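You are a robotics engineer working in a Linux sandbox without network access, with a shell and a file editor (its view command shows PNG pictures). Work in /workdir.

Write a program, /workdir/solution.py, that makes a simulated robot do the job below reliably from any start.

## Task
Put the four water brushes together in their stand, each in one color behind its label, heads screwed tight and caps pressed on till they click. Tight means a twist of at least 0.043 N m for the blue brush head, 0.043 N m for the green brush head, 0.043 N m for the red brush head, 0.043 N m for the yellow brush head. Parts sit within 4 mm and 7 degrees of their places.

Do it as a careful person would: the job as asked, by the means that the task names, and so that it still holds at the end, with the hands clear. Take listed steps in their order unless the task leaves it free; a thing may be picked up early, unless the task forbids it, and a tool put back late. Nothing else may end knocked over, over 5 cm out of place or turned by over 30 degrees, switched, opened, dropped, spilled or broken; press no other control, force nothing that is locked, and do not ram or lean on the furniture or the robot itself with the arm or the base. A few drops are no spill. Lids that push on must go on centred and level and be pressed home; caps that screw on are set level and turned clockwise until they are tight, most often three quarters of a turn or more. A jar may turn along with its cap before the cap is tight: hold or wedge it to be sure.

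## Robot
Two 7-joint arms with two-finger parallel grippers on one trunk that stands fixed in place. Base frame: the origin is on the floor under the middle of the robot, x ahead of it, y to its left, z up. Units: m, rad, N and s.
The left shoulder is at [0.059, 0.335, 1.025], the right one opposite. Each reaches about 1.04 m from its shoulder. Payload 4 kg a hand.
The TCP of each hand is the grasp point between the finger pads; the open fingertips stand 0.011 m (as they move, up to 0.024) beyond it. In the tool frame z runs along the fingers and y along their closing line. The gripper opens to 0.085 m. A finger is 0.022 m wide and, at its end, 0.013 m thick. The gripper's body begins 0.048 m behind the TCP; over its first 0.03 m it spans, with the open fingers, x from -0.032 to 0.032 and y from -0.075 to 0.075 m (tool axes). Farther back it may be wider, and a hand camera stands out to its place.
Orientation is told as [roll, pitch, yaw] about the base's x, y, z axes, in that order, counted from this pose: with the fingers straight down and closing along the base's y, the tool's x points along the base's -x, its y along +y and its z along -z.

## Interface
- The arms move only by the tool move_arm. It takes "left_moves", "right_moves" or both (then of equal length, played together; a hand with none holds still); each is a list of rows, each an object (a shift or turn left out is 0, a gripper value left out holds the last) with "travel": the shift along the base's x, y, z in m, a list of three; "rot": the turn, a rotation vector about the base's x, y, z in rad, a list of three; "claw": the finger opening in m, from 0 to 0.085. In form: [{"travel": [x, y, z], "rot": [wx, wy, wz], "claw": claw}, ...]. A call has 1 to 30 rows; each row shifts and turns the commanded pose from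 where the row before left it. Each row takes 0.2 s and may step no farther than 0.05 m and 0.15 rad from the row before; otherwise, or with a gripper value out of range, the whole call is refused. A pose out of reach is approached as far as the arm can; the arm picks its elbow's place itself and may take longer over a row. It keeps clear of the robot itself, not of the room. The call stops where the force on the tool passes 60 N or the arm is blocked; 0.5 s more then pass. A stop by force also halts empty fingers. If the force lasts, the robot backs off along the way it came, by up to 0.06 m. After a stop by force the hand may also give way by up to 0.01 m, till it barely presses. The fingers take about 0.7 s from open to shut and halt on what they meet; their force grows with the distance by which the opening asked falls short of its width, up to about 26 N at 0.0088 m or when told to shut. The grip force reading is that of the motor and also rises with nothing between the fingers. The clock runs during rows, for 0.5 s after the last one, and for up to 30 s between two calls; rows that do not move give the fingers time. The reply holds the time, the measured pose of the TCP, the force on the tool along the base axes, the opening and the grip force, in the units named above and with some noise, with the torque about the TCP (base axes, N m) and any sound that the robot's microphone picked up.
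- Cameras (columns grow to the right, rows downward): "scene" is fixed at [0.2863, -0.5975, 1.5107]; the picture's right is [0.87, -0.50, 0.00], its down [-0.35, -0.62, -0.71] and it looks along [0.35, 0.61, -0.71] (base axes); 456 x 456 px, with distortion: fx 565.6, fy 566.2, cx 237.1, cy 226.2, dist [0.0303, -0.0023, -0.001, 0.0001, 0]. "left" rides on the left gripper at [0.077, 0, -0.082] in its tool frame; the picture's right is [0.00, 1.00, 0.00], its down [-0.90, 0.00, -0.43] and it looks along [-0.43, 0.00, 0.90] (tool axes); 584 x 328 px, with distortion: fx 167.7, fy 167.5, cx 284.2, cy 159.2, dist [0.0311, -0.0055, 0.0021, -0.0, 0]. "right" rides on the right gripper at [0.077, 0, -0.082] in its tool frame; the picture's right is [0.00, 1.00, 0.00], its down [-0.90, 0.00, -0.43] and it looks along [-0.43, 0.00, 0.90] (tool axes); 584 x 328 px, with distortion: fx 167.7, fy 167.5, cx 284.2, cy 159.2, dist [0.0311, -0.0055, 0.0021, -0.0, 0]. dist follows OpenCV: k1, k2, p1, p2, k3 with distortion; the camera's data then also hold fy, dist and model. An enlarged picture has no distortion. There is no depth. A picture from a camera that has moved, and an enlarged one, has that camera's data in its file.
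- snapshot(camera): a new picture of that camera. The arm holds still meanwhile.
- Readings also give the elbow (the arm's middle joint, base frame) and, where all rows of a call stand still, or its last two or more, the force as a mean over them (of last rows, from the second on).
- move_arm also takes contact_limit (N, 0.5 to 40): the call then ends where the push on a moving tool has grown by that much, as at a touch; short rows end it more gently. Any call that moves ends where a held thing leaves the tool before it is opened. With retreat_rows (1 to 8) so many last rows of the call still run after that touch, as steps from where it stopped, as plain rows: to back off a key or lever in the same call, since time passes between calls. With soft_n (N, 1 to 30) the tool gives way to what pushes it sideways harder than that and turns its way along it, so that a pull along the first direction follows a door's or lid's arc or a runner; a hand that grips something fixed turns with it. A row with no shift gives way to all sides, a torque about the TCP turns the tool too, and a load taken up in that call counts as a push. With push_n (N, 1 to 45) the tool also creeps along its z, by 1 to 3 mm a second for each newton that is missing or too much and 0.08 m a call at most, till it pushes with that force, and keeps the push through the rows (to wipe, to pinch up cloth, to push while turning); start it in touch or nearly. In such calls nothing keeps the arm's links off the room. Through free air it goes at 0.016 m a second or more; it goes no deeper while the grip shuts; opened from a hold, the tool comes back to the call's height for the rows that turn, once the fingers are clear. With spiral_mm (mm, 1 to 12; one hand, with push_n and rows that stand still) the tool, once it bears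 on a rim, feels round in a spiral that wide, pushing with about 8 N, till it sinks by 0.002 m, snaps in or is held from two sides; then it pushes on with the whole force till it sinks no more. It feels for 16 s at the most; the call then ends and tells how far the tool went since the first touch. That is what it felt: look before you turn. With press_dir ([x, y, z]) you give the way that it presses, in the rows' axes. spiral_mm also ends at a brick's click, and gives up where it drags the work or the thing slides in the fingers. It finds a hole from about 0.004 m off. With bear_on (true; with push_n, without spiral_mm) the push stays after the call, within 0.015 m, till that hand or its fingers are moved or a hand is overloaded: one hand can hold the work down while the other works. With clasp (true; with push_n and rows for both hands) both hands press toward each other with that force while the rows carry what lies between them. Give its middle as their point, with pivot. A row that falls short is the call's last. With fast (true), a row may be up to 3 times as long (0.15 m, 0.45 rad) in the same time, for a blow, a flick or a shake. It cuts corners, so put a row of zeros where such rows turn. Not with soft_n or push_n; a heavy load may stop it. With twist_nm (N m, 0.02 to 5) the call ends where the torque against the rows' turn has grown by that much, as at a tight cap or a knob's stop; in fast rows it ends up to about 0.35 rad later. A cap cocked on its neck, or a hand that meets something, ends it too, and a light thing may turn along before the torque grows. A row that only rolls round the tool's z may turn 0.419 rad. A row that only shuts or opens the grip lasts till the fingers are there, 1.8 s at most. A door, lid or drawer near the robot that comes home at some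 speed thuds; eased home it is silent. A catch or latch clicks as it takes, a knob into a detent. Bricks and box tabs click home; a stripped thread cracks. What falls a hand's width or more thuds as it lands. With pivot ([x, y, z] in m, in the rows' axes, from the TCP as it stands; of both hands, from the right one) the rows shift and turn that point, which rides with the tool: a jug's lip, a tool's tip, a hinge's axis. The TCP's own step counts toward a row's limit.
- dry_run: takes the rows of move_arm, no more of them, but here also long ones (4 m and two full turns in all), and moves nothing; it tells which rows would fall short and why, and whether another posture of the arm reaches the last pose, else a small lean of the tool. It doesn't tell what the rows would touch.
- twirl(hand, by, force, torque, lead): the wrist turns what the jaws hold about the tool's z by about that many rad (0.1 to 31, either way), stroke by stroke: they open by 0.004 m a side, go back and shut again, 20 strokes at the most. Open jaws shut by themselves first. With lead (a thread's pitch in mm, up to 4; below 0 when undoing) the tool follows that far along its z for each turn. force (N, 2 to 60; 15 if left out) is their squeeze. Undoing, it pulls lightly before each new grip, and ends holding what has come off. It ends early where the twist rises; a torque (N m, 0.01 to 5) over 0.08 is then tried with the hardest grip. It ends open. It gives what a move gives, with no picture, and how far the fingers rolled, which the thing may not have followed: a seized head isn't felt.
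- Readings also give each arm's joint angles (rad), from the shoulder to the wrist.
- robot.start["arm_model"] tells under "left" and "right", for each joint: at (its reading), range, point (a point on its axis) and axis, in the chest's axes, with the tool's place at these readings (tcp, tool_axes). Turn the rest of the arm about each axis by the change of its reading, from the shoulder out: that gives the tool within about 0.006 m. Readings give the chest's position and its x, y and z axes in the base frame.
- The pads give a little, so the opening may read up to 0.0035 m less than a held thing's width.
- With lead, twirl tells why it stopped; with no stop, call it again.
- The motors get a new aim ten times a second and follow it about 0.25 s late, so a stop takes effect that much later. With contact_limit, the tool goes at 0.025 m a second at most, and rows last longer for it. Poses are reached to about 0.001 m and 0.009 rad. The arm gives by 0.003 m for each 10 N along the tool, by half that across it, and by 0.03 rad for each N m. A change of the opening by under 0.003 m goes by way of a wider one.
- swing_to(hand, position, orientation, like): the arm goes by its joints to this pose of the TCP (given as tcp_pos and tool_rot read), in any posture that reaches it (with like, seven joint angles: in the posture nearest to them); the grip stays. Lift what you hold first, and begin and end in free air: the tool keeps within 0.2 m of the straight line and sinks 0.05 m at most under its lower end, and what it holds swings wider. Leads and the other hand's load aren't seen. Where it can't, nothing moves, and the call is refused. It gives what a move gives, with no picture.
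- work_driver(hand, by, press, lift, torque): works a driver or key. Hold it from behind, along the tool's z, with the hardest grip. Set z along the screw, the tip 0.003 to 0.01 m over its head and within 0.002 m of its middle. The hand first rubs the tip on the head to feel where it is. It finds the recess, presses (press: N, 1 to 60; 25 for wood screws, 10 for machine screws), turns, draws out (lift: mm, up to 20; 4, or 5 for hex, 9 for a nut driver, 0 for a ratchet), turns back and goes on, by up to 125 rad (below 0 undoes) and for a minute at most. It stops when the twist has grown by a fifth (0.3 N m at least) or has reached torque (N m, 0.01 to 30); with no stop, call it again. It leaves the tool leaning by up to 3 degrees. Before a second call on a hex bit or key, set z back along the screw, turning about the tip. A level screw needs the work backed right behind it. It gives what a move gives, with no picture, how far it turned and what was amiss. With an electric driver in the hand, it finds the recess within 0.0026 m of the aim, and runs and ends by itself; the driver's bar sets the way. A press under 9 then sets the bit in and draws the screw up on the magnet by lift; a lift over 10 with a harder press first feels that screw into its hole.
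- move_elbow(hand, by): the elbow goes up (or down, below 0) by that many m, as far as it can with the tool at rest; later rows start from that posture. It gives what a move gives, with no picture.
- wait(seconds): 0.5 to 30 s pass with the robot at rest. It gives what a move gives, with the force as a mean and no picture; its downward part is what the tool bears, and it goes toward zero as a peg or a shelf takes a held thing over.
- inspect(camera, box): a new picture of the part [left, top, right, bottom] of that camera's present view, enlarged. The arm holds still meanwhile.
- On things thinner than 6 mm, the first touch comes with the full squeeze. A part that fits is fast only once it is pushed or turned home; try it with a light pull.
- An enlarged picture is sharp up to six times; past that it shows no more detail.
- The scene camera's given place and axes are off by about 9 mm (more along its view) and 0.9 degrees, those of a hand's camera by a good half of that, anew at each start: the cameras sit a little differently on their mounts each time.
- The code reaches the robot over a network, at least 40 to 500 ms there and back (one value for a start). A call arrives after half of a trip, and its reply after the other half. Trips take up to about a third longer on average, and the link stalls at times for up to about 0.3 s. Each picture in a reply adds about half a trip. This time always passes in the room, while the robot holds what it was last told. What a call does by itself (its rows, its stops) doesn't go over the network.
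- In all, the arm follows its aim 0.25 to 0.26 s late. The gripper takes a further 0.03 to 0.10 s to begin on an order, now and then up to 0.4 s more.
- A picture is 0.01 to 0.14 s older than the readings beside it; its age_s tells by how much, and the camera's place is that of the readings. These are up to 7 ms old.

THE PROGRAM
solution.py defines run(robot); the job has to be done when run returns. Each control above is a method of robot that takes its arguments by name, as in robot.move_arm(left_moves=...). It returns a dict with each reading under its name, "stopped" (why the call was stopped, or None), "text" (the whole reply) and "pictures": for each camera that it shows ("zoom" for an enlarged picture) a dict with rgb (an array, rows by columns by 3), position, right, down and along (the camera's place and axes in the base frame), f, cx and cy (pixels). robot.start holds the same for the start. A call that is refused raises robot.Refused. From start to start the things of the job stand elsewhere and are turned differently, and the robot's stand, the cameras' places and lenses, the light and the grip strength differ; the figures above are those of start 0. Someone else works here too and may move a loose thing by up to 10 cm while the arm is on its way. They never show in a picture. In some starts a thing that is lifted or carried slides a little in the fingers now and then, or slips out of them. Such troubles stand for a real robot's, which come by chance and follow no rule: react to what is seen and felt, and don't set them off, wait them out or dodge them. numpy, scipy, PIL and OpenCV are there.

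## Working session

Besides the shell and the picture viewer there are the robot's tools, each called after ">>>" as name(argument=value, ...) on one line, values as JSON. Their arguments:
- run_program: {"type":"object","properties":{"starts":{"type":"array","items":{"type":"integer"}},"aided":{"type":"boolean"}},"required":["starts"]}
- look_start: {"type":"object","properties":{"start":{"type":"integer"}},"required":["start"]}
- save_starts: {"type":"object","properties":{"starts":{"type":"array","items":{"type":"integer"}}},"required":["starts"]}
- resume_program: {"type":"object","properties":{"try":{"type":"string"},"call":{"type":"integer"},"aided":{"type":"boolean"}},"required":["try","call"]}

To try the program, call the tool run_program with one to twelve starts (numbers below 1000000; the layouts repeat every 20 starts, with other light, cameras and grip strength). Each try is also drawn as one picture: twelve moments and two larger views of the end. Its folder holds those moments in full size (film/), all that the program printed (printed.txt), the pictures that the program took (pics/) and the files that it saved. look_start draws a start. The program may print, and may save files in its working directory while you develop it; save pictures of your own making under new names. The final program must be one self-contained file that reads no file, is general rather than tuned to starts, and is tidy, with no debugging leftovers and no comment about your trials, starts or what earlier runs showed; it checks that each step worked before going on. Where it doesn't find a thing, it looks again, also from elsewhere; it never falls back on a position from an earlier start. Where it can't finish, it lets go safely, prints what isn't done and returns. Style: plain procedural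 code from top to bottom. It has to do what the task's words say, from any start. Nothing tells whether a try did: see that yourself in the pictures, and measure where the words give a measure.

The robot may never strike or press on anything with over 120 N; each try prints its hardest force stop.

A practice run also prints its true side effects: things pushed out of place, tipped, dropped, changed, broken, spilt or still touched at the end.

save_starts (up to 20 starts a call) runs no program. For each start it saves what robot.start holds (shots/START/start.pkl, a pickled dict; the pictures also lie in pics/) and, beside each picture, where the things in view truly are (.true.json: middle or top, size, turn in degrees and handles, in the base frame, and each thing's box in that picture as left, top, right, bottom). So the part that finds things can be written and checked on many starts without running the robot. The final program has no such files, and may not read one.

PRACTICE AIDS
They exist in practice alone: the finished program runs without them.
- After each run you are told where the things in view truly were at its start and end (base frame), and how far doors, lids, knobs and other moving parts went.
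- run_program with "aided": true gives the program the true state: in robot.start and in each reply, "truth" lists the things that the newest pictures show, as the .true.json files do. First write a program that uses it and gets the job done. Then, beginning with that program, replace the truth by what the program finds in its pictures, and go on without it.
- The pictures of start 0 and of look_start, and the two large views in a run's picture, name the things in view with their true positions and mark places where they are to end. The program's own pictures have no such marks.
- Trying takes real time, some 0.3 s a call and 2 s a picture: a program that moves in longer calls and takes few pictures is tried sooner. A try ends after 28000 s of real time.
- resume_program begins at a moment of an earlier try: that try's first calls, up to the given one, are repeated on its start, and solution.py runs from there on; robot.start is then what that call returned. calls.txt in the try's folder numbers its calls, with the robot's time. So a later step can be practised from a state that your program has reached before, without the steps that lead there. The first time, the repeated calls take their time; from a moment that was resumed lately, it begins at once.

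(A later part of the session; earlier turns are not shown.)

```bash
cd /workdir && sed -n 1,380p src/d_task.py
```

```text
# ---------------------------------------------------------------- finding the parts

def hand_near(point):
    return "left" if point[1] > SCENE["stand"][0][1] else "right"


def middle_of(part):
    return place(part["pose"], COLOUR_MIDDLE[part["kind"]] * UP)


def stands(pose):
    return pose[1][2, 2] > 0.5


def end_agreement(view, kind, colour, pose):
    """How well a picture shows what tells a part's ends apart: its neck, its ferrule or its ring."""
    pieces = body(kind) if kind == "cap" else body(kind, SHAFT[kind] + 2 * MM)[1:]
    return agreement(view, colour, pieces, pose, 1 if kind == "barrel" else 2)


def fit_part(views, kind, colour, pose):
    """Fits a standing or lying part, and sets it onto the table, a board or the stand if it is about that high."""
    pieces, view = body(kind), views[0]
    jobs = [(each, colour, pieces) for each in views]
    middle = place(pose, COLOUR_MIDDLE[kind] * UP)
    ray, spin = unit(middle - eye(view)[0]), 10 * UP * (not stands(pose))
    pose = fit_pose(jobs, pose, [3 * MM * AHEAD, 3 * MM * ACROSS, 15 * MM * ray], spin, 4 * MM, middle)
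    foot = place(pose, pieces[0][1])[:, 2].min() - SCENE["table"]
    level = min((0, BOARD, RESTS if kind == "barrel" else 0, STAND_HEIGHT), key=lambda height: abs(height - foot))
    floats = abs(level - foot) > 4 * MM and foot > 0
    if not floats:
        pose = shifted(pose, ray * (level - foot) / ray[2])
        pose = fit_pose(jobs, pose, [MM * AHEAD, MM * ACROSS], spin / 4, MM)
        foot = BOARD if level == RESTS else level
    score = np.mean([agreement(each, colour, pieces, pose) for each in views]) - 0.1 * floats
    rank = score + 0.3 * np.mean([end_agreement(each, kind, colour, pose) for each in views])
    return {"kind": kind, "colour": colour, "pose": pose, "floor": SCENE["table"] + foot, "score": score, "rank": rank}


def fit_either_way(views, kind, colour, pose):
    """Fits a part; a lying one is also tried with its ends swapped."""
    poses = [pose, compose(pose, (SHAFT[kind] * UP, turn(ACROSS, 180)))][:1 if stands(pose) else 2]
    return max((fit_part(views, kind, colour, each) for each in poses), key=lambda part: part["rank"])


def explain_patch(view, colour, middle, bearing, image):
    """The part, standing or lying, that explains a patch of colour best."""
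    painted = view["paint"][colour] > 0.5
    rotations = [np.eye(3)] + [turn(UP, bearing + 90 + extra) @ turn(AHEAD, 90) for extra in range(0, 360, 30)]
    guesses = []
    for kind, rotation in itertools.product(KINDS[STACKED[colour]:], rotations):
        height = SCENE["table"] + BOARD + max(COLOUR_MIDDLE[kind] * rotation[2, 2], WIDTH[kind] / 2)
        point = on_level(view, project(view, middle), height)
        guesses.append((kind, (point - COLOUR_MIDDLE[kind] * rotation[:, 2], rotation)))

    def overlap(guess):
        covered = draw(view, body(guess[0]), guess[1]) == 1
        return (covered & painted).sum() / (covered | image).sum()

    likely = sorted(guesses, key=overlap)[-5:]
    return max((fit_part([view], kind, colour, pose) for kind, pose in likely), key=lambda part: part["rank"])


def level_distance(a, b):
    return np.linalg.norm((a - b)[:2])


def spot_parts(view, centre, radius):
    """Replaces what is known of the loose parts around a point by what a picture shows there."""
    found, explained = [], np.zeros_like(view["glare"])
    for colour in COLOURS:
        taken = project(view, place(SCENE["stand"], [(SCENE["slots"][colour], y, MM) for y in (LABEL_Y, HOLE_Y)]))
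        patches = blobs(view, colour, SCENE["table"] + 0.022, 3.5 * MM) if STACKED[colour] < 3 else []
        for middle, length, bearing, image in sorted(patches, key=lambda patch: -patch[3].sum()):
            if (level_distance(middle, centre) < radius + 0.012 and 0.012 < length < 0.13
                    and not mask_at(image, taken).any() and explained[image].mean() < 0.3):
                part = explain_patch(view, colour, middle, bearing, image)
                if part["score"] > 0.3:
                    found.append(part)
                    explained |= draw(view, body(part["kind"]), part["pose"]) % 3 > 0
    LOOSE[:] = found + [part for part in LOOSE if level_distance(middle_of(part), centre) > radius
                        and all(level_distance(middle_of(part), middle_of(new)) > 0.018 for new in found)]
    return found


def likeliest(name, parts):
    """Those of the parts that have the wanted colour, first the ones that look most like the wanted kind."""
    kind, colour = name
    return sorted((part for part in parts if part["colour"] == colour),
                  key=lambda part: -part["score"] - 0.3 * (part["kind"] == kind) - (part["kind"] == kind == "barrel"))


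def make_room(hand, point):
    if level_distance(tool_pose(OTHER[hand])[0], point) < 0.22:
        park(OTHER[hand])


def open_bearings(point, preferred):
    """Bearings to look at a point of the table from; those that lead across the stand come last."""
    def across(bearing):
        return (abs(place(inverse(SCENE["stand"]), point + 0.035 * direction(bearing))[:2]) < STAND_HALF + 0.005).all()

    return sorted(range(0, 360, 12), key=lambda bearing: (across(bearing), abs(wrap(bearing - preferred))))[:8]


def survey(hand, point, bearing=180):
    """Looks over the table around a point and gives the parts that show there."""
    point = np.array([*point[:2], SCENE["table"] + BOARD])
    make_room(hand, point)
    rim = np.array([direction(angle) for angle in range(0, 360, 45)])
    if not look(hand, [point, point, *point + 0.1 * rim], open_bearings(point, bearing), 50, 0.29):
        return []
    return spot_parts(picture(hand, [*point + 0.17 * rim, *point + 0.14 * rim + 0.05 * UP], 0.0), point, 0.18)


def examine(name, point, attempt):
    """Looks closely around a point; gives the hand, its view and the wanted part if that is there."""
    either = abs(point[1] - SCENE["stand"][0][1]) < 0.15
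    hand = OTHER[hand_near(point)] if either and attempt % 3 == 2 else hand_near(point)
    make_room(hand, point)
    bearings = open_bearings(point, 180 + 50 * wrap(attempt, 3))
    if not look(hand, [point, point, *point + 0.035 * CORNERS], bearings, 50, 0.18):
        return None
    for guess in likeliest(name, spot_parts(picture(hand, [point], 0.095), point, 0.08)):
        view = picture(hand, [middle_of(guess)], LENGTH[name[0]] / 2 + 0.025)
        for part in likeliest(name, spot_parts(view, middle_of(guess), 0.02)):
            if part["kind"] == name[0] and part["score"] > 0.55:
                return hand, view, part
    return None


def find_part(name, attempt):
    """Looks for a loose part where it was last seen, then around there, then all over the table."""
    known = [middle_of(part) for part in likeliest(name, LOOSE)[:1]]
    offsets = [(-0.04, 0, 0), (0.075, 0, 0)]
    offsets += [(x, side * y, 0) for x, y in ((0, 0.3), (0.2, 0.34), (0, 0.52)) for side in (-1, 1)]
    elsewhere = sorted(SCENE["stand"][0] + offsets, key=lambda point: sum(level_distance(point, k) for k in known))
    if known and (found := examine(name, known[0], attempt)):
        return found
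    examined = []
    for point in known + elsewhere if SCENE["missed"].count(name) < 4 else ():
        for guess in likeliest(name, survey(hand_near(point), point, 180 + 40 * wrap(attempt, 3)))[:3]:
            if all(level_distance(middle_of(guess), old) > 0.02 for old in examined):
                examined.append(middle_of(guess))
                if found := examine(name, middle_of(guess), attempt):
                    return found
    SCENE["missed"].append(name)
    raise Setback("it is not to be seen")


# ---------------------------------------------------------------- choosing a grip and picking up

def holding(kind, yaw, tilt):
    """The tool's pose in the frame of a part that it holds with the lower end free."""
    rotation = attitude(yaw, tilt)
    tool = (-rotation @ PADS, rotation)
    return shifted(tool, (FREE_END[kind] - lowest(tool, hand_boxes(WIDTH[kind])[:2])) * UP)


def tool_for(point, grip, yaw):
    """The tool's pose in which the part in it is upright with its bottom at the point."""
    rotation = turn(UP, yaw - yaw_of(grip[1].T)) @ grip[1].T
    return point - rotation @ grip[0], rotation


def is_steep(grip):
    """Whether the tool leans so far from the part's axis that it cannot work round it."""
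    return grip[1][2, 2] > -0.75


def crowding(hand, tool):
    """The angle by which the wrist is off the direction that leaves most room for the other hand."""
    return abs(wrap(azimuth(wrist_of(tool) - tool[0]) - 180 + 60 * SIDE[hand]))


def yaws_at_stand(hand, kind, colour, grip, spare=0):
    """The yaws in which the hand can put a part into its place: a clockwise run to screw in, or else the best one.

    So many degrees of each joint, and so many millimetres around the hand, are kept spare.
    """
    boxes, balls = hand_boxes(WIDTH[kind] + GAP), obstacles(colour)
    row = azimuth(SCENE["stand"][1][:, 0])
    runs = [[]]
    for yaw in row + np.arange(450, -270, -180 if kind == "barrel" else -10):
        before, home, over = (tool_for(socket(colour, SEAT[kind] + height)[0], grip, angle)
                              for angle, height in ((yaw + 10 * (kind != "barrel"), 0), (yaw, 0), (yaw, WITHDRAWAL)))
        room = min(clearance(home, boxes, balls), lowest(home, boxes) - SCENE["table"] - 9 * MM)
        if room > (3 + spare) * MM and in_reach(hand, before, home, over, spare=spare):
            runs[-1].append(yaw)
        elif runs[-1]:
            runs.append([])
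    if is_steep(grip) or kind == "barrel":
        inner = [yaw for run in runs for yaw in (run if kind == "barrel" else run[1:-1])]
        return sorted(inner, key=lambda yaw: round(crowding(hand, tool_for(0 * UP, grip, yaw))))[:1]
    run = max(runs, key=len)
    spare = max(0, len(run) - 20 if kind == "head" else len(run) - 1)
    return run[spare // 2:len(run) - (spare + 1) // 2]


def placing_cost(hand, kind, colour, tilt):
    """How awkward it is to put a part into its place with this tilt of the tool."""
    grip = inverse(holding(kind, 90, tilt))
    yaws = yaws_at_stand(hand, kind, colour, grip, spare=2)
    if not yaws:
        return np.inf
    tool = tool_for(socket(colour, SEAT[kind])[0], grip, yaws[0])
    cost = abs(tilt) / 25 + max(0, 25 - posture(hand, tool)[4]) / 15
    if kind != "barrel" and is_steep(grip):
        return cost + 5 + crowding(hand, tool) / 40
    return cost + (min(20 / len(yaws), 5) if kind == "head" else 0)


def peg_risk(view, part, tool):
    """From 0 to 1: how much it looks as if a peg stood where the fingers go."""
    if part["kind"] == "barrel" or lowest(tool, hand_boxes(0.03)) > part["floor"] + 0.016:
        return 0.0
    tips = place(tool, 0.02 * UP)
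    ground = (np.array([*tips[:2], part["floor"]]), turn(UP, yaw_of(tool[1])))
    spots = [[(x, side * y, z) for z in (0.004, 0.007, 0.01)]
             for x in np.linspace(-0.013, 0.013, 11) for y in np.linspace(0.008, 0.03, 9) for side in (-1, 1)]
    suspect = np.where(draw(view, body(part["kind"]), part["pose"]) % 3 > 0, 0.2, view["wood"])
    return mask_at(suspect, project(view, place(ground, spots)).reshape(-1, 2)).reshape(-1, 3).min(axis=1).max()


def square_grips(hand, part):
    """Tool poses with the jaws square to a part as (cost, tool); makeshift ones only serve to lay it elsewhere."""
    kind, standing = part["kind"], stands(part["pose"])
    boxes = hand_boxes(WIDTH[kind])
    for tilt in TILTS + [120, -120, 135, -135]:
        yaws = [yaw for yaw in (range(0, 360, 10) if standing and kind != "barrel" else (90, 270))
                if (part["pose"][1] @ attitude(yaw, tilt))[2, 2] < -0.65]
        placing = placing_cost(hand, kind, part["colour"], tilt) if yaws and tilt in TILTS else np.inf
        for yaw in yaws:
            rotation = attitude(yaw, tilt)
            choices = [(min(placing, MAKESHIFT - 1), holding(kind, yaw, tilt))] if placing < np.inf else []
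            for share in () if standing else np.linspace(-0.1, 1.1, 9):
                cost = MAKESHIFT + 2 * abs(share - 0.5) + abs(abs(tilt) - 90) / 45
                choices.append((cost, (share * SHAFT[kind] * UP - rotation @ PADS, rotation)))
            for cost, tool in choices:
                tool = compose(part["pose"], tool)
                tool = shifted(tool, max(0, part["floor"] + 1.5 * MM - lowest(tool, boxes[:2])) * UP)
                if lowest(tool, boxes[4:]) > part["floor"] + 0.014:
                    yield cost, tool


def choose_grip(hand, part, view=None, tried=()):
    """The part with the best way to pick it up, or None. Jaws that come askew turn a lying part square."""
    kind, balls, now = part["kind"], obstacles(part), posture(hand, tool_pose(hand))
    skews = (0,) if stands(part["pose"]) else (0, 20, -20) if kind == "head" else (0, 20, -20, 40, -40)
    least, best = np.inf, None
    for awkwardness, square in sorted(square_grips(hand, part), key=lambda grip: grip[0]):
        pads = place(square, PADS)
        for skew in skews:
            tool = (pads + turn(UP, skew) @ (square[0] - pads), turn(UP, skew) @ square[1])
            cost = max(awkwardness, MAKESHIFT * (abs(skew) > 20)) + abs(skew) / 8
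            if cost > least or not in_reach(hand, tool, shifted(tool, WITHDRAWAL * UP)):
                continue
            opening = WIDTH[kind] + GAP + (abs(skew) / 40) ** 2 * 18 * MM
            room, joints = clearance(tool, hand_boxes(opening), balls), posture(hand, tool)
            likeness = sum(max(0, 1 - np.linalg.norm(pads - place(old, PADS)) / 0.02)
                           * (tool[1][:, 1] @ old[1][:, 1]) ** 2 for old in tried)
            cost += ((max(0, 0.008 - room) / 0.003) ** 2 + 12 * likeness + 6 * (peg_risk(view, part, tool) if view else 0)
                     + max(0, 25 - joints[4]) / 15 + abs(joints - now).max() / 300)
            if room > -0.004 and cost < least:
                least, best = cost, dict(part, tool=tool, opening=opening, grip=compose(inverse(square), part["pose"]),
                                         makeshift=awkwardness >= MAKESHIFT or abs(skew) > 20,
                                         easy=awkwardness < MAKESHIFT and skew == 0 and room > 0.008)
    return best


def hover_over(hand, tool, opening):
    set_opening(hand, opening)
    if not travel(hand, shifted(tool, WITHDRAWAL * UP)):
        raise Setback(f"the {hand} hand finds no way to it")


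def close_on(hand, part):
    """Comes down around a part and shuts the fingers; if they are stopped just short, the grip is a makeshift."""
    kind, tool = part["kind"], part["tool"]
    if move_to(hand, shifted(tool, MM * UP), 0.01, may_stop=True, contact_limit=4)["stopped"]:
        short = tool_pose(hand)[0][2] - tool[0][2] + 0.5 * MM
        part.update(grip=shifted(part["grip"], -short * tool[1][2]), makeshift=part["makeshift"] or short > 3 * MM)
        tool = shifted(tool, short * UP)
    if lowest(tool, hand_boxes(WIDTH[kind])[:2]) < middle_of(part)[2] + 2.5 * MM:
        settle(hand, tool, 0.7 * MM)
        set_opening(hand, 0.0)
        if THICKNESS[kind] - 4 * MM < READINGS[hand + "_width"] < WIDTH[kind] + 2 * MM:
            LOAD[hand] = part
            return
    let_go(hand, part["opening"])
    raise Setback("the fingers did not get hold of it")


def let_go(hand, opening):
    set_opening(hand, opening)
    move_by(hand, WITHDRAWAL * UP, 0.02)


def approach(hand, part, view):
    """Hovers over the best grip on a part; the look from there may correct the part's pose and so the grip."""
    tried = SCENE["tried grips"]
    for _ in range(3):
        chosen = choose_grip(hand, part, view, tried)
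        if chosen is None:
            raise Setback(f"the {hand} hand finds no grip on it")
        SCENE["tried grips"] = tried + [chosen["tool"]]
        if arm_clearance(hand, chosen["tool"], bulk(hand), other_arm(hand)) < 0.04:
            park(OTHER[hand])
        hover_over(hand, chosen["tool"], chosen["opening"])
        from_above = picture(hand, [middle_of(part)], LENGTH[part["kind"]] / 2 + 0.01)
        if colour_share(from_above, [(part["colour"], body(part["kind"]))], part["pose"]) < 0.35:
            raise Setback("it has been moved")
        part.update(fit_either_way([view, from_above], part["kind"], part["colour"], part["pose"]))
        if np.linalg.norm(part["pose"][0] - chosen["pose"][0]) < 2.5 * MM:
            return chosen
    raise Setback("it is not to be made out")


def fetch(name, attempt):
    """Finds a loose part and lifts it; tells with which hand."""
    hand, view, part = find_part(name, attempt)
    held = approach(hand, part, view)
    close_on(hand, held)
    if READINGS[hand + "_width"] < WIDTH[held["kind"]] - 3 * MM:
        # A barrel that lay on its narrow side is laid down aslant, so that it tips onto its broad side.
        held.update(grip=compose(held["grip"], (0 * UP, turn(UP, 30))), makeshift=True)
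    LOOSE[:] = [other for other in LOOSE if other is not part]
    SCENE["tried grips"] = []
    move_by(hand, 0.03 * UP, 0.01)
    return hand


def free_spots(hand):
    """Where the part in a hand can rest on that hand's board or before the stand, as (part, tool).

    First come the spots away from the pegs and rests that the parts were found on, with an easy grip.
    """
    part, boxes, balls = LOAD[hand], bulk(hand), np.vstack([obstacles(), other_arm(hand)])
    offsets = sorted(itertools.product(np.linspace(-0.075, 0.075, 7), repeat=2), key=lambda offset: np.hypot(*offset))
    spots = [(*SCENE[hand + " board"][:2] + offset, SCENE["table"] + BOARD) for offset in offsets]
    spots += [(*SCENE["stand"][0][:2] + (-0.1, aside), SCENE["table"]) for aside in (0, 0.05, -0.05)]
    for choosy, spot in itertools.product((True, False), np.array(spots)):
        for yaw in sorted(range(-180, 180, 30), key=abs):
            rotation = turn(UP, yaw) @ part["pose"][1]
            pose = (spot - rotation[:, 2] * LENGTH[part["kind"]] / 2, rotation)
            pose = shifted(pose, (spot[2] - place(pose, body(part["kind"])[0][1])[:, 2].min()) * UP)
            tool, laid = compose(pose, inverse(part["grip"])), loose_part(part, pose, spot[2])
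            if (in_reach(hand, tool, shifted(tool, WITHDRAWAL * UP)) and arm_clearance(hand, tool, boxes, balls) > 0.012
                    and (not choosy or clearance(tool, boxes[-1:], SCENE["first places"]) > 0.012
                         and (regrip := choose_grip(hand, laid)) and regrip["easy"])):
                yield laid, shifted(tool, max(0, spot[2] - lowest(tool, boxes[:-1])) * UP)
                break


def put_down(hand):
    """Sets the part in a hand down on a free spot; it goes on to the next if it feels something under it."""
    spots = ((laid, tool) for laid, tool in itertools.islice(free_spots(hand), 20)
             if travel(hand, shifted(tool, 0.03 * UP)))
    for count, (laid, tool) in enumerate(spots):
        move_to(hand, shifted(tool, -2 * MM * UP), 0.005, may_stop=True, contact_limit=3)
        if tool_pose(hand)[0][2] < tool[0][2] + 4 * MM or count == 4:
            LOOSE.append(laid)
            let_go(hand, WIDTH[laid["kind"]] + GAP)
            return
    raise Setback(f"the {hand} hand finds no place to put it down")


# ---------------------------------------------------------------- watching the stand

def locate(views, kind, colour):
    """The pose of a part in the stand, and how well the views show it; of a barrel, the upper half is used."""
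    pieces = body(kind, LENGTH[kind] / 2 * (kind == "barrel"))
    jobs = [(view, colour, pieces) for view in views]
    poses = [fit_pose(jobs, socket(colour, SEAT[kind] + height), np.diag([0.7, 0.7, 2]) * MM, np.eye(3)[:2], 3 * MM,
                      socket(colour)[0]) for height in (0, 7 * MM, 14 * MM)]
    return max(((pose, np.mean([agreement(view, colour, pieces, pose) for view in views])) for pose in poses),
               key=lambda fitted: fitted[1])
```

```bash
cd /workdir && sed -n 381,720p src/d_task.py; cat src/dev.py
```

```text
def height_in_stand(view, kind, colour):
    """How far a part is over its seat; not a number if it does not show."""
    pose, score = locate([view], kind, colour)
    return pose[0][2] - socket(colour, SEAT[kind])[0][2] if score > 0.45 else np.nan


def count_parts(view, colour):
    most = min([KINDS.index(part["kind"]) for part in LOAD.values() if part and part["colour"] == colour] + [3])
    return next((count for count in range(most, 0, -1) if locate([view], KINDS[count - 1], colour)[1] > 0.45), 0)


def stack_points(colour, kind):
    """Where a part is held over its place, what it goes onto, its top, and the ends of the labels near it."""
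    heights = (MOUTH[kind] + HOVER, max(SEAT[kind] - 0.01, MOUTH["barrel"] + HOVER),
               max(MOUTH[kind] + HOVER + 0.025, SEAT[kind] + LENGTH[kind]))
    slots = [slot for slot in SLOTS if abs(slot - SCENE["slots"][colour]) < 0.07]
    labels = place(SCENE["stand"], [(slot + end, LABEL_Y, 0) for slot in slots for end in (-LABEL[0], LABEL[0])])
    return [*(socket(colour, height)[0] for height in heights), *labels]


def check_stack(hand, colour, aside=0):
    """Looks at a colour's hole from the front and counts its parts; a surprise needs a second look to be believed."""
    counts = [STACKED[colour]]
    for extra in (0, 25, -25, 12, -12):
        points = stack_points(colour, KINDS[min(STACKED[colour], 2)])
        bearings = 180 - SIDE[hand] * (25 - extra) + aside + np.array([0, 12, -12, 24, -24, 40, -40])
        if not look(hand, points, bearings, 26, 0.19):
            continue
        view = picture(hand, points, 0.01)
        if not fit_stand([view], 6 * MM):
            find_stand(hand)
            continue
        counts.append(count_parts(view, colour))
        if counts[-1] in counts[:-1]:
            STACKED[colour] = counts[-1]
            DONE.difference_update((kind, colour) for kind in KINDS[counts[-1]:])
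            return view
    raise Setback("the stand is not to be made out")


def watch(hand, kind, colour, grip, yaws, attempt):
    """Brings the other hand's camera to where it sees a part between this hand's fingers."""
    watcher, off_jaws = OTHER[hand], 30 if kind == "head" else 0
    bearings = sorted(180 - SIDE[watcher] * np.arange(25, 110, 10),
                      key=lambda bearing: abs(abs(wrap(bearing - yaws[0] - 90, 180)) - off_jaws))
    reserved = [tool_for(socket(colour, height)[0], grip, yaw) for yaw in yaws[::3] + yaws[-1:]
                for height in (MOUTH[kind] + HOVER, SEAT[kind], SEAT[kind] + WITHDRAWAL)]
    elevation = 16 if kind == "barrel" else 11
    if not look(watcher, stack_points(colour, kind), np.roll(bearings, -2 * attempt), elevation, 0.19, reserved):
        raise Setback(f"the {watcher} camera finds no place to watch from")


def watch_picture(hand, kind, colour):
    return picture(OTHER[hand], stack_points(colour, kind), 0.014)


# ---------------------------------------------------------------- putting a part in its place

def measure_grip(hand, side_view):
    """Finds how the part lies between the pads, where it may have slid, from the side and from the hand itself."""
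    part, tool = LOAD[hand], tool_pose(hand)
    pieces, pose = body(part["kind"]), compose(tool, part["grip"])
    views = [side_view, picture(hand, place(pose, [0 * UP, SHAFT[part["kind"]] * UP]), 0.016)]
    pose = fit_pose([(view, part["colour"], pieces) for view in views], pose, (tool[1] * [3, 0.2, 3]).T * MM,
                    6 * tool[1][:, 1], 5 * MM, place(tool, PADS))
    if np.mean([agreement(view, part["colour"], pieces, pose) for view in views]) < 0.3:
        raise Setback("it is not to be made out between the fingers")
    part["grip"] = compose(inverse(tool), pose)


def aim(hand, first_view, attempt):
    """Brings the part in the hand just over its place; gives that point and the yaws to work in."""
    part = LOAD[hand]
    kind, colour, first_attempt = part["kind"], part["colour"], part.setdefault("held since", attempt)
    for _ in range(3):
        yaws = yaws_at_stand(hand, kind, colour, part["grip"])
        if part["makeshift"] or not yaws or attempt > first_attempt + 2:
            put_down(hand)
            raise Setback("it was laid down for a better grip")
        watch(hand, kind, colour, part["grip"], yaws, attempt)
        if not travel(hand, tool_for(socket(colour, MOUTH[kind] + HOVER)[0], part["grip"], yaws[0])):
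            raise Setback(f"the {hand} hand finds no way to the stand")
        views = [first_view, watch_picture(hand, kind, colour)]
        if not fit_stand(views, 2 * MM) and kind == "barrel":
            raise Setback("the stand has shifted")
        expected = place(tool_pose(hand), part["grip"][0])
        measure_grip(hand, views[1])
        if np.linalg.norm(place(tool_pose(hand), part["grip"][0]) - expected) < 3 * MM:
            break
    mouth = socket(colour, MOUTH[kind])[0]
    if kind != "barrel":
        below = KINDS[KINDS.index(kind) - 1]
        pose, score = locate(views, below, colour)
        if score < 0.4:
            raise Setback(f"the {below} is not to be made out")
        mouth = place(pose, (MOUTH[kind] - SEAT[below]) * UP)
    move_to(hand, tool_for(mouth + 3 * MM * UP, part["grip"], yaws[0]), 0.01, may_stop=True, contact_limit=4)
    settle(hand, tool_for(mouth + 2 * MM * UP, part["grip"], yaws[0]), 0.55 * MM)
    return mouth, yaws


def held_bottom(hand):
    return place(tool_pose(hand), LOAD[hand]["grip"][0])


def press(hand, force, rows, **options):
    return play(hand, [{}] * rows, may_stop=True, push_n=force, press_dir=[0, 0, -1], **options)


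def enter(hand, mouth):
    """Lowers the part in the hand until it is caught in its place, or else lifts it again."""
    kind, colour = LOAD[hand]["kind"], LOAD[hand]["colour"]

    def caught():
        return mouth[2] - held_bottom(hand)[2] > CAUGHT[kind]

    if kind != "head":
        move_by(hand, (SEAT[kind] - MOUTH[kind] + 4 * MM) * UP, 0.004, may_stop=True, contact_limit=4)
    if not caught():
        press(hand, 4, 10)
    if not caught():
        press(hand, 8, 2, spiral_mm=3)
    if not caught():
        sunk = tool_pose(hand)
        move_by(hand, (mouth[2] + HOVER - held_bottom(hand)[2]) * UP, 0.005)
        # A head that takes its barrel along is on the thread after all.
        if not (kind == "head" and height_in_stand(watch_picture(hand, kind, colour), "barrel", colour) > HOVER / 2):
            raise Setback("it did not go into its place")
        move_to(hand, sunk, 0.004, may_stop=True, contact_limit=4)


def take_hold(hand, kind, colour, first_view, attempt):
    """Grips a part that is in its place but not yet home; gives the yaws to work in."""
    tilt = min(TILTS, key=lambda tilt: placing_cost(hand, kind, colour, tilt))
    grip = inverse(holding(kind, 90, tilt))
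    yaws = yaws_at_stand(hand, kind, colour, grip)
    if not yaws:
        raise Setback(f"the {hand} hand does not reach it")
    watch(hand, kind, colour, grip, yaws, attempt)
    views = [first_view, watch_picture(hand, kind, colour)]
    fit_stand(views, 2 * MM)
    pose = locate(views, kind, colour)[0]
    part = {"kind": kind, "colour": colour, "pose": pose, "grip": grip, "makeshift": False,
            "tool": tool_for(pose[0], grip, yaws[0]), "opening": WIDTH[kind] + GAP}
    hover_over(hand, part["tool"], part["opening"])
    close_on(hand, part)
    return yaws


def swivel(hand, centre, degrees, step, **options):
    """Turns the tool about the vertical through a point; tells whether that was stopped."""
    count = int(abs(degrees) / step) + 1
    rows = [{"rot": [0, 0, np.radians(degrees) / count]}] * count
    return play(hand, rows, may_stop=True, pivot=(centre - tool_pose(hand)[0]).tolist(), **options)["stopped"]


def twist(hand, centre, count):
    """The mean torque on the tool about the vertical through a point."""
    replies = [call("wait", seconds=0.5) for _ in range(count)]
    arm = tool_pose(hand)[0] - centre
    return np.mean([reply[hand + "_wrist_torque"][2] + np.cross(arm, reply[hand + "_mean force"])[2]
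                    for reply in replies])


def snug(hand):
    """Turns the head on in small steps, then the whole brush square again; gives the torque that was reached."""
    centre = held_bottom(hand)
    for _ in range(12):
        if (torque := twist(hand, centre, 2)) > 2.3 * TIGHT and (torque := twist(hand, centre, 5)) > 2.1 * TIGHT:
            break
        swivel(hand, centre, -2, 3)
    else:
        torque = twist(hand, centre, 6)
    swivel(hand, centre, PLAY + 1 + np.clip(torque, 0, 0.18) / SPRING, 3)
    return torque


def screw(hand, yaws):
    """Turns the head clockwise, stroke by stroke, until it is tight; one that jams high up is turned back."""
    part, stroke = LOAD[hand], yaws[0] - yaws[-1]
    axis, seat = held_bottom(hand), socket(part["colour"], SEAT["head"])[0][2]
    if stroke < 30:
        raise Setback("it needs another grip to be turned")
    for _ in range(int(2000 / stroke) + 1):
        stopped = swivel(hand, held_bottom(hand), -stroke, 8.4, twist_nm=2 * TIGHT, push_n=2.5, press_dir=[0, 0, -1])
        axis[2] = max(held_bottom(hand)[2], seat)
        if not stopped:
            set_opening(hand, WIDTH["head"] + GAP)
        elif axis[2] < seat + 2.5 * MM:
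            torque = snug(hand)
            set_opening(hand, WIDTH["head"] + GAP)
            if torque - twist(hand, axis, 6) > 1.6 * TIGHT:
                return
        swivel(hand, axis, (yaws[0] - yaw_of(tool_pose(hand)[1]) + 90) % 360 - 90, 22, fast=True)
        settle(hand, tool_for(axis, part["grip"], yaws[0]), 0.8 * MM)
        set_opening(hand, 0.0)
        LOAD[hand] = part
    raise Setback("it does not get tight")


def press_home(hand):
    """Presses a barrel to the floor of its hole, or a cap on until it clicks."""
    kind, colour = LOAD[hand]["kind"], LOAD[hand]["colour"]
    for force in (5, 6, 6, 7) if kind == "barrel" else (7, 12, 18):
        heard = press(hand, force, 7)["text"]
        height = held_bottom(hand)[2] - socket(colour, SEAT[kind])[0][2]
        if "snap" in heard or "click" in heard or kind == "barrel" and height < 3 * MM:
            return
    if height > MM:
        raise Setback("it does not go home")


def check_home(hand, kind, colour):
    """Looks whether a part that was let go stays in its place."""
    view = watch_picture(hand, kind, colour)
    fit_stand([view], 3 * MM)
    if not (height_in_stand(view, kind, colour) < 6 * MM
            or height_in_stand(check_stack(hand, colour), kind, colour) < 6 * MM):
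        raise Setback("it does not look home")


def mount(kind, colour, attempt):
    """Puts a part into its place, fastens it, and looks whether it is home."""
    name, level = (kind, colour), KINDS.index(kind)
    points = [middle_of(part) for part in likeliest(name, LOOSE)] + [socket(colour)[0]]
    hand = next((side for side in SIDE if LOAD[side]), hand_near(points[0]))
    view = check_stack(OTHER[hand] if LOAD[hand] else hand, colour, 15 * wrap(attempt, 3))
    if STACKED[colour] < level:
        raise Setback("the part under it is missing")
    if STACKED[colour] == level:
        hand = hand if LOAD[hand] else fetch(name, attempt)
        mouth, yaws = aim(hand, view, attempt)
        enter(hand, mouth)
        STACKED[colour] += 1
    else:
        yaws = take_hold(hand, kind, colour, view, attempt)
    try:
        if kind == "head":
            screw(hand, yaws)
        else:
            press_home(hand)
    finally:
        let_go(hand, WIDTH[kind] + GAP)
    check_home(hand, kind, colour)
    DONE.add(name)


# ---------------------------------------------------------------- the whole job

def begin(robot):
    ROBOT["link"] = robot
    READINGS.update(robot.start)
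    SCENE.update({"table": 0.76, "tried grips": [], "missed": []})
    STACKED.update(dict.fromkeys(COLOURS, 0))
    for hand in SIDE:
        shoulder = robot.start["arm_model"][hand]["point"][1]
        ROBOT[hand + " shoulder"] = robot.start["chest position"] + shoulder @ np.array(robot.start["chest axes"])
        MOUNT[hand], LOAD[hand] = np.zeros(7), None


def get_bearings():
    """Finds the stand, calibrates both cameras on its labels and looks over the parts on either side."""
    for hand in SIDE:
        set_opening(hand, WIDTH["barrel"] + GAP)
    park("right")
    find_stand("left")
    for hand in SIDE:
        calibrate(hand)
        point = SCENE["stand"][0] + 0.3 * SIDE[hand] * ACROSS
        SCENE[hand + " board"] = np.mean([point] + [middle_of(part) for part in survey(hand, point)], axis=0)
    SCENE["leaflet"] = leaflet_at((SCENE["left board"] + SCENE["right board"]) / 2 + 0.135 * AHEAD)
    SCENE["first places"] = obstacles()


def complete(kind, colour):
    """Tries to get one part home, and leaves the hands empty."""
    below = [(lower, colour) for lower in KINDS[:KINDS.index(kind)]]
    for attempt in range(10):
        if (kind, colour) not in DONE and DONE.issuperset(below):
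            try:
                mount(kind, colour, attempt)
            except Setback as setback:
                print(f"{colour} {kind}: {setback}")
    for hand in SIDE:
        if LOAD[hand] is not None:
            put_down(hand)


def assemble():
    """Mounts all parts, the farthest hole first, looks the brushes over, and makes up once for what is missing."""
    order = sorted(COLOURS, key=lambda colour: -socket(colour)[0][1])
    for _ in range(2):
        for kind in KINDS:
            for colour in reversed(order) if kind == "barrel" else order:
                complete(kind, colour)
        for colour in reversed(order):
            check_stack("right", colour)
        if len(DONE) == len(KINDS) * len(COLOURS):
            return


def clear_away(hand):
    """Puts down what a hand still holds and takes it out of the way."""
    if LOAD[hand] is not None:
        put_down(hand)
    park(hand)


def run(robot):
    begin(robot)
    try:
        get_bearings()
        assemble()
    except (Setback, robot.Refused) as setback:
        print(f"Stopping: {setback}")
    for hand in SIDE:
        try:
            clear_away(hand)
        except (Setback, robot.Refused) as setback:
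            print(f"The {hand} hand stays where it is: {setback}")
    missing = [f"{colour} {kind}" for kind in KINDS for colour in COLOURS if (kind, colour) not in DONE]
    print("Not done: " + ", ".join(missing) if missing else "All four brushes are together.")


# ======================= dev harness (not in the final program)
import pickle, time, traceback, copy, os
np.set_printoptions(precision=4,suppress=True,linewidth=220)
TRUTH={}; DEV={'n':0,'calls':0}; LOG=open('log.txt','w')
_print=print
def print(*a,**k):
    _print('[%6.1f]'%READINGS.get('time',0),*a,**k); _print('[%6.1f]'%READINGS.get('time',0),'>>',*a,file=LOG,flush=True)
def log(*a): _print('[%6.1f]'%READINGS.get('time',0),*a,file=LOG,flush=True)
_call=call
def call(control,**kw):
    DEV['calls']+=1
    try: r=_call(control,**kw)
    except Exception as e: log(DEV['calls'],control,'RAISED',repr(e),READINGS.get('stopped'),np.degrees(kw.get('like',0)).round()); raise
    for t in r.get('truth',[]) or []: TRUTH[t['name']]=t
    h='left' if 'left_moves' in kw else 'right' if 'right_moves' in kw else kw.get('hand') or kw.get('camera') or DEV.get('h','right')
    DEV['h']=h
    extra=[l for l in r.get('text','').split('\n') if not l.startswith(('left_','right_','chest','time','stopped in')) and 'joints allow' not in l]
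    opts={k:(np.round(v,4).tolist() if k=='pivot' else v) for k,v in kw.items() if not k.endswith('_moves') and k not in('hand','position','orientation','like','press_dir')}
    who=[f.name for f in traceback.extract_stack()[:-1] if f.name not in('call','play','move_to','move_by','<genexpr>','<listcomp>','g')][-2:]
    if control in('dry_run','inspect'):
        if control=='inspect' or 'fall short' in r['text']: log(DEV['calls'],control,who,h,opts,str(extra)[:400] if control=='dry_run' else '')
    else:
        p,R=tool_pose(h)
        log(DEV['calls'],control,who,h,len(kw.get(h+'_moves',[])),opts,'p',p,'yaw %.0f tilt %.0f'%(yaw_of(R),np.degrees(np.arcsin(-R[2,0]))),'F',r[h+'_wrist_force'],'M',r[h+'_wrist_torque'],'w',r[h+'_width'],'j',np.round(r[h+'_joint angles'],1).tolist(),('STOP '+r['stopped'][:150]) if r['stopped'] else '',str(extra)[:300] if extra else '')
    return r
_make_view=make_view
def make_view(hand,shot,hands):
    v=_make_view(hand,shot,hands); DEV['n']+=1; v['id']=DEV['n']
    who=[f.name for f in traceback.extract_stack()[:-1] if f.name not in('picture','watch_picture','<genexpr>','<listcomp>','g')][-1]
    name='v%03d_%s_%s'%(DEV['n'],who,hand); log('   VIEW',name,'skew',_mm(v['told'][0]-shot['position']))
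    d=dict(hand=hand,shot={k:x for k,x in shot.items() if k!='rgb'},hands=hands,truth=dict(TRUTH),tools={h:tool_pose(h) for h in SIDE},
           state=dict(MOUNT=MOUNT,SCENE=SCENE,LOOSE=LOOSE,STACKED=STACKED,LOAD=LOAD,DONE=DONE),time=READINGS['time'],calls=DEV['calls'])
    pickle.dump(d,open(name+'.pkl','wb')); cv2.imwrite(name+'.png',shot['rgb'][...,::-1])
    return v
def _hook(name,after):
    f=globals()[name]
    def g(*a,**k):
        t=time.process_time(); r=f(*a,**k)
        try: log('   #',name,'(%.1fs)'%(time.process_time()-t),after(r,*a,**k))
        except Exception as e: log('   # hook error',name,repr(e))
        return r
    g.__name__=name; globals()[name]=g
def _mm(v): return (1000*np.asarray(v)).round(1).tolist()
def _tru(kind,colour):
    t=TRUTH.get(f'{colour} brush {kind}'); return t and (t['centre'],t['foot_top_z'],t['tilt'],t['yaw'])
def _lean(p): return np.degrees(p[1][:2,2]).round(1).tolist()
def _parts(r,view,centre,radius):
    return 'r %.3f'%radius+''.join('\n        %s %s mid %s axis %s floor %.1f score %.2f true %s'%(p['kind'],p['colour'],_mm(place(p['pose'],LENGTH[p['kind']]/2*UP)),p['pose'][1][:,2].round(2).tolist(),1000*(p['floor']-SCENE['table']),p['score'],_tru(p['kind'],p['colour'])) for p in r)
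_hook('spot_parts',_parts)
_hook('fit_stand',lambda r,views,reach:(bool(r),[round(float(stand_agreement(v,SCENE["stand"])),2) for v in views],_mm(SCENE['stand'][0]),round(float(azimuth(SCENE['stand'][1][:,0])),2),TRUTH.get('water brush stand',{}).get('centre'),TRUTH.get('water brush stand',{}).get('yaw')))
_hook('calibrate',lambda r,h:(h,_mm(MOUNT[h]),_mm(SCENE['stand'][0]),round(float(azimuth(SCENE['stand'][1][:,0])),2),list(SCENE['slots'])))
_hook('locate',lambda r,views,kind,colour:(kind,colour,len(views),'rel',_mm(place(inverse(socket(colour,SEAT[kind])),place(r[0],(.03*UP if kind=='barrel' else 0*UP)))-(.03*UP if kind=='barrel' else 0)),'lean',_lean(r[0]),'score %.2f'%r[1]))
_hook('choose_grip',lambda r,h,part,view=None,tried=():(h,'tried',len(tried),r and (_mm(place(r['tool'],PADS)),'yaw',round(yaw_of(r['tool'][1])),'tilt',round(np.degrees(np.arcsin(-r['tool'][1][2,0]))),'at',_mm(place(inverse(r['grip']),PADS)[2]),'open',_mm(r['opening']),'makeshift',bool(r['makeshift']),'peg',view and float(peg_risk(view,part,r['tool'])),'room',_mm(clearance(r['tool'],hand_boxes(r['opening']),obstacles(part))))))
_hook('colour_share',lambda r,view,bodies,pose:(len(bodies),round(float(r),2)))
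_hook('fit_either_way',lambda r,views,kind,colour,pose:('shift',_mm(r['pose'][0]-pose[0]),_parts([r],0,0,0)[16:]))
_hook('put_down',lambda r,h:_parts(LOOSE[-1:],0,0,0)[16:])
_pic=picture
def picture(*a):
    DEV['last']=_pic(*a); return DEV['last']
_mg=measure_grip
def measure_grip(hand,view):
    part=LOAD[hand]; g=part['grip']
    try: _mg(hand,view)
    finally:
        n=part['grip']; pose=compose(tool_pose(hand),n)
        log('   # measure_grip',part['kind'],part['colour'],'shift',_mm(n[0]-g[0]),'turn %.1f'%np.degrees(rotvec(n[1]@g[1].T)[1]),'score %.2f %.2f'%tuple(agreement(v,part['colour'],body(part['kind']),pose) for v in (view,DEV['last'])),'bottom',_mm(pose[0]),'true',_tru(part['kind'],part['colour']))
_hook('aim',lambda r,h,v,n:('mouth',_mm(r[0]),'bottom-mouth',_mm(held_bottom(h)-r[0]),'yaws',round(r[1][0]),round(r[1][-1])))
_hook('enter',lambda r,h,mouth:_mm(held_bottom(h)-mouth))
_hook('press',lambda r,h,*a,**k:_mm(held_bottom(h)-socket(LOAD[h]['colour'],SEAT[LOAD[h]['kind']])[0]))
_hook('swivel',lambda r,h,*a,**k:LOAD[h] and _mm(held_bottom(h)-socket(LOAD[h]['colour'],SEAT['head'])[0]))
_hook('twist',lambda r,h,c,n:(round(r,3),n))
_mount=mount
class Abort(BaseException): pass
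def mount(kind,colour,attempt):
    if attempt>=DEV.get('limit',99): raise Abort('too many setbacks')
    log('=== MOUNT',kind,colour,attempt); _mount(kind,colour,attempt); log('=== OK',kind,colour,_tru(kind,colour))
_run=run
def run(robot):
    for t in robot.start.get('truth',[]) or []: TRUTH[t['name']]=t
    try: _run(robot)
    except Abort as e: print('ABORT',e)
    finally: log('cpu',time.process_time())
DEV['limit']=99
```

```bash
cd /workdir && ./build.sh d_task.py dev.py && wc -l solution.py
```

```text
1627 solution.py
```

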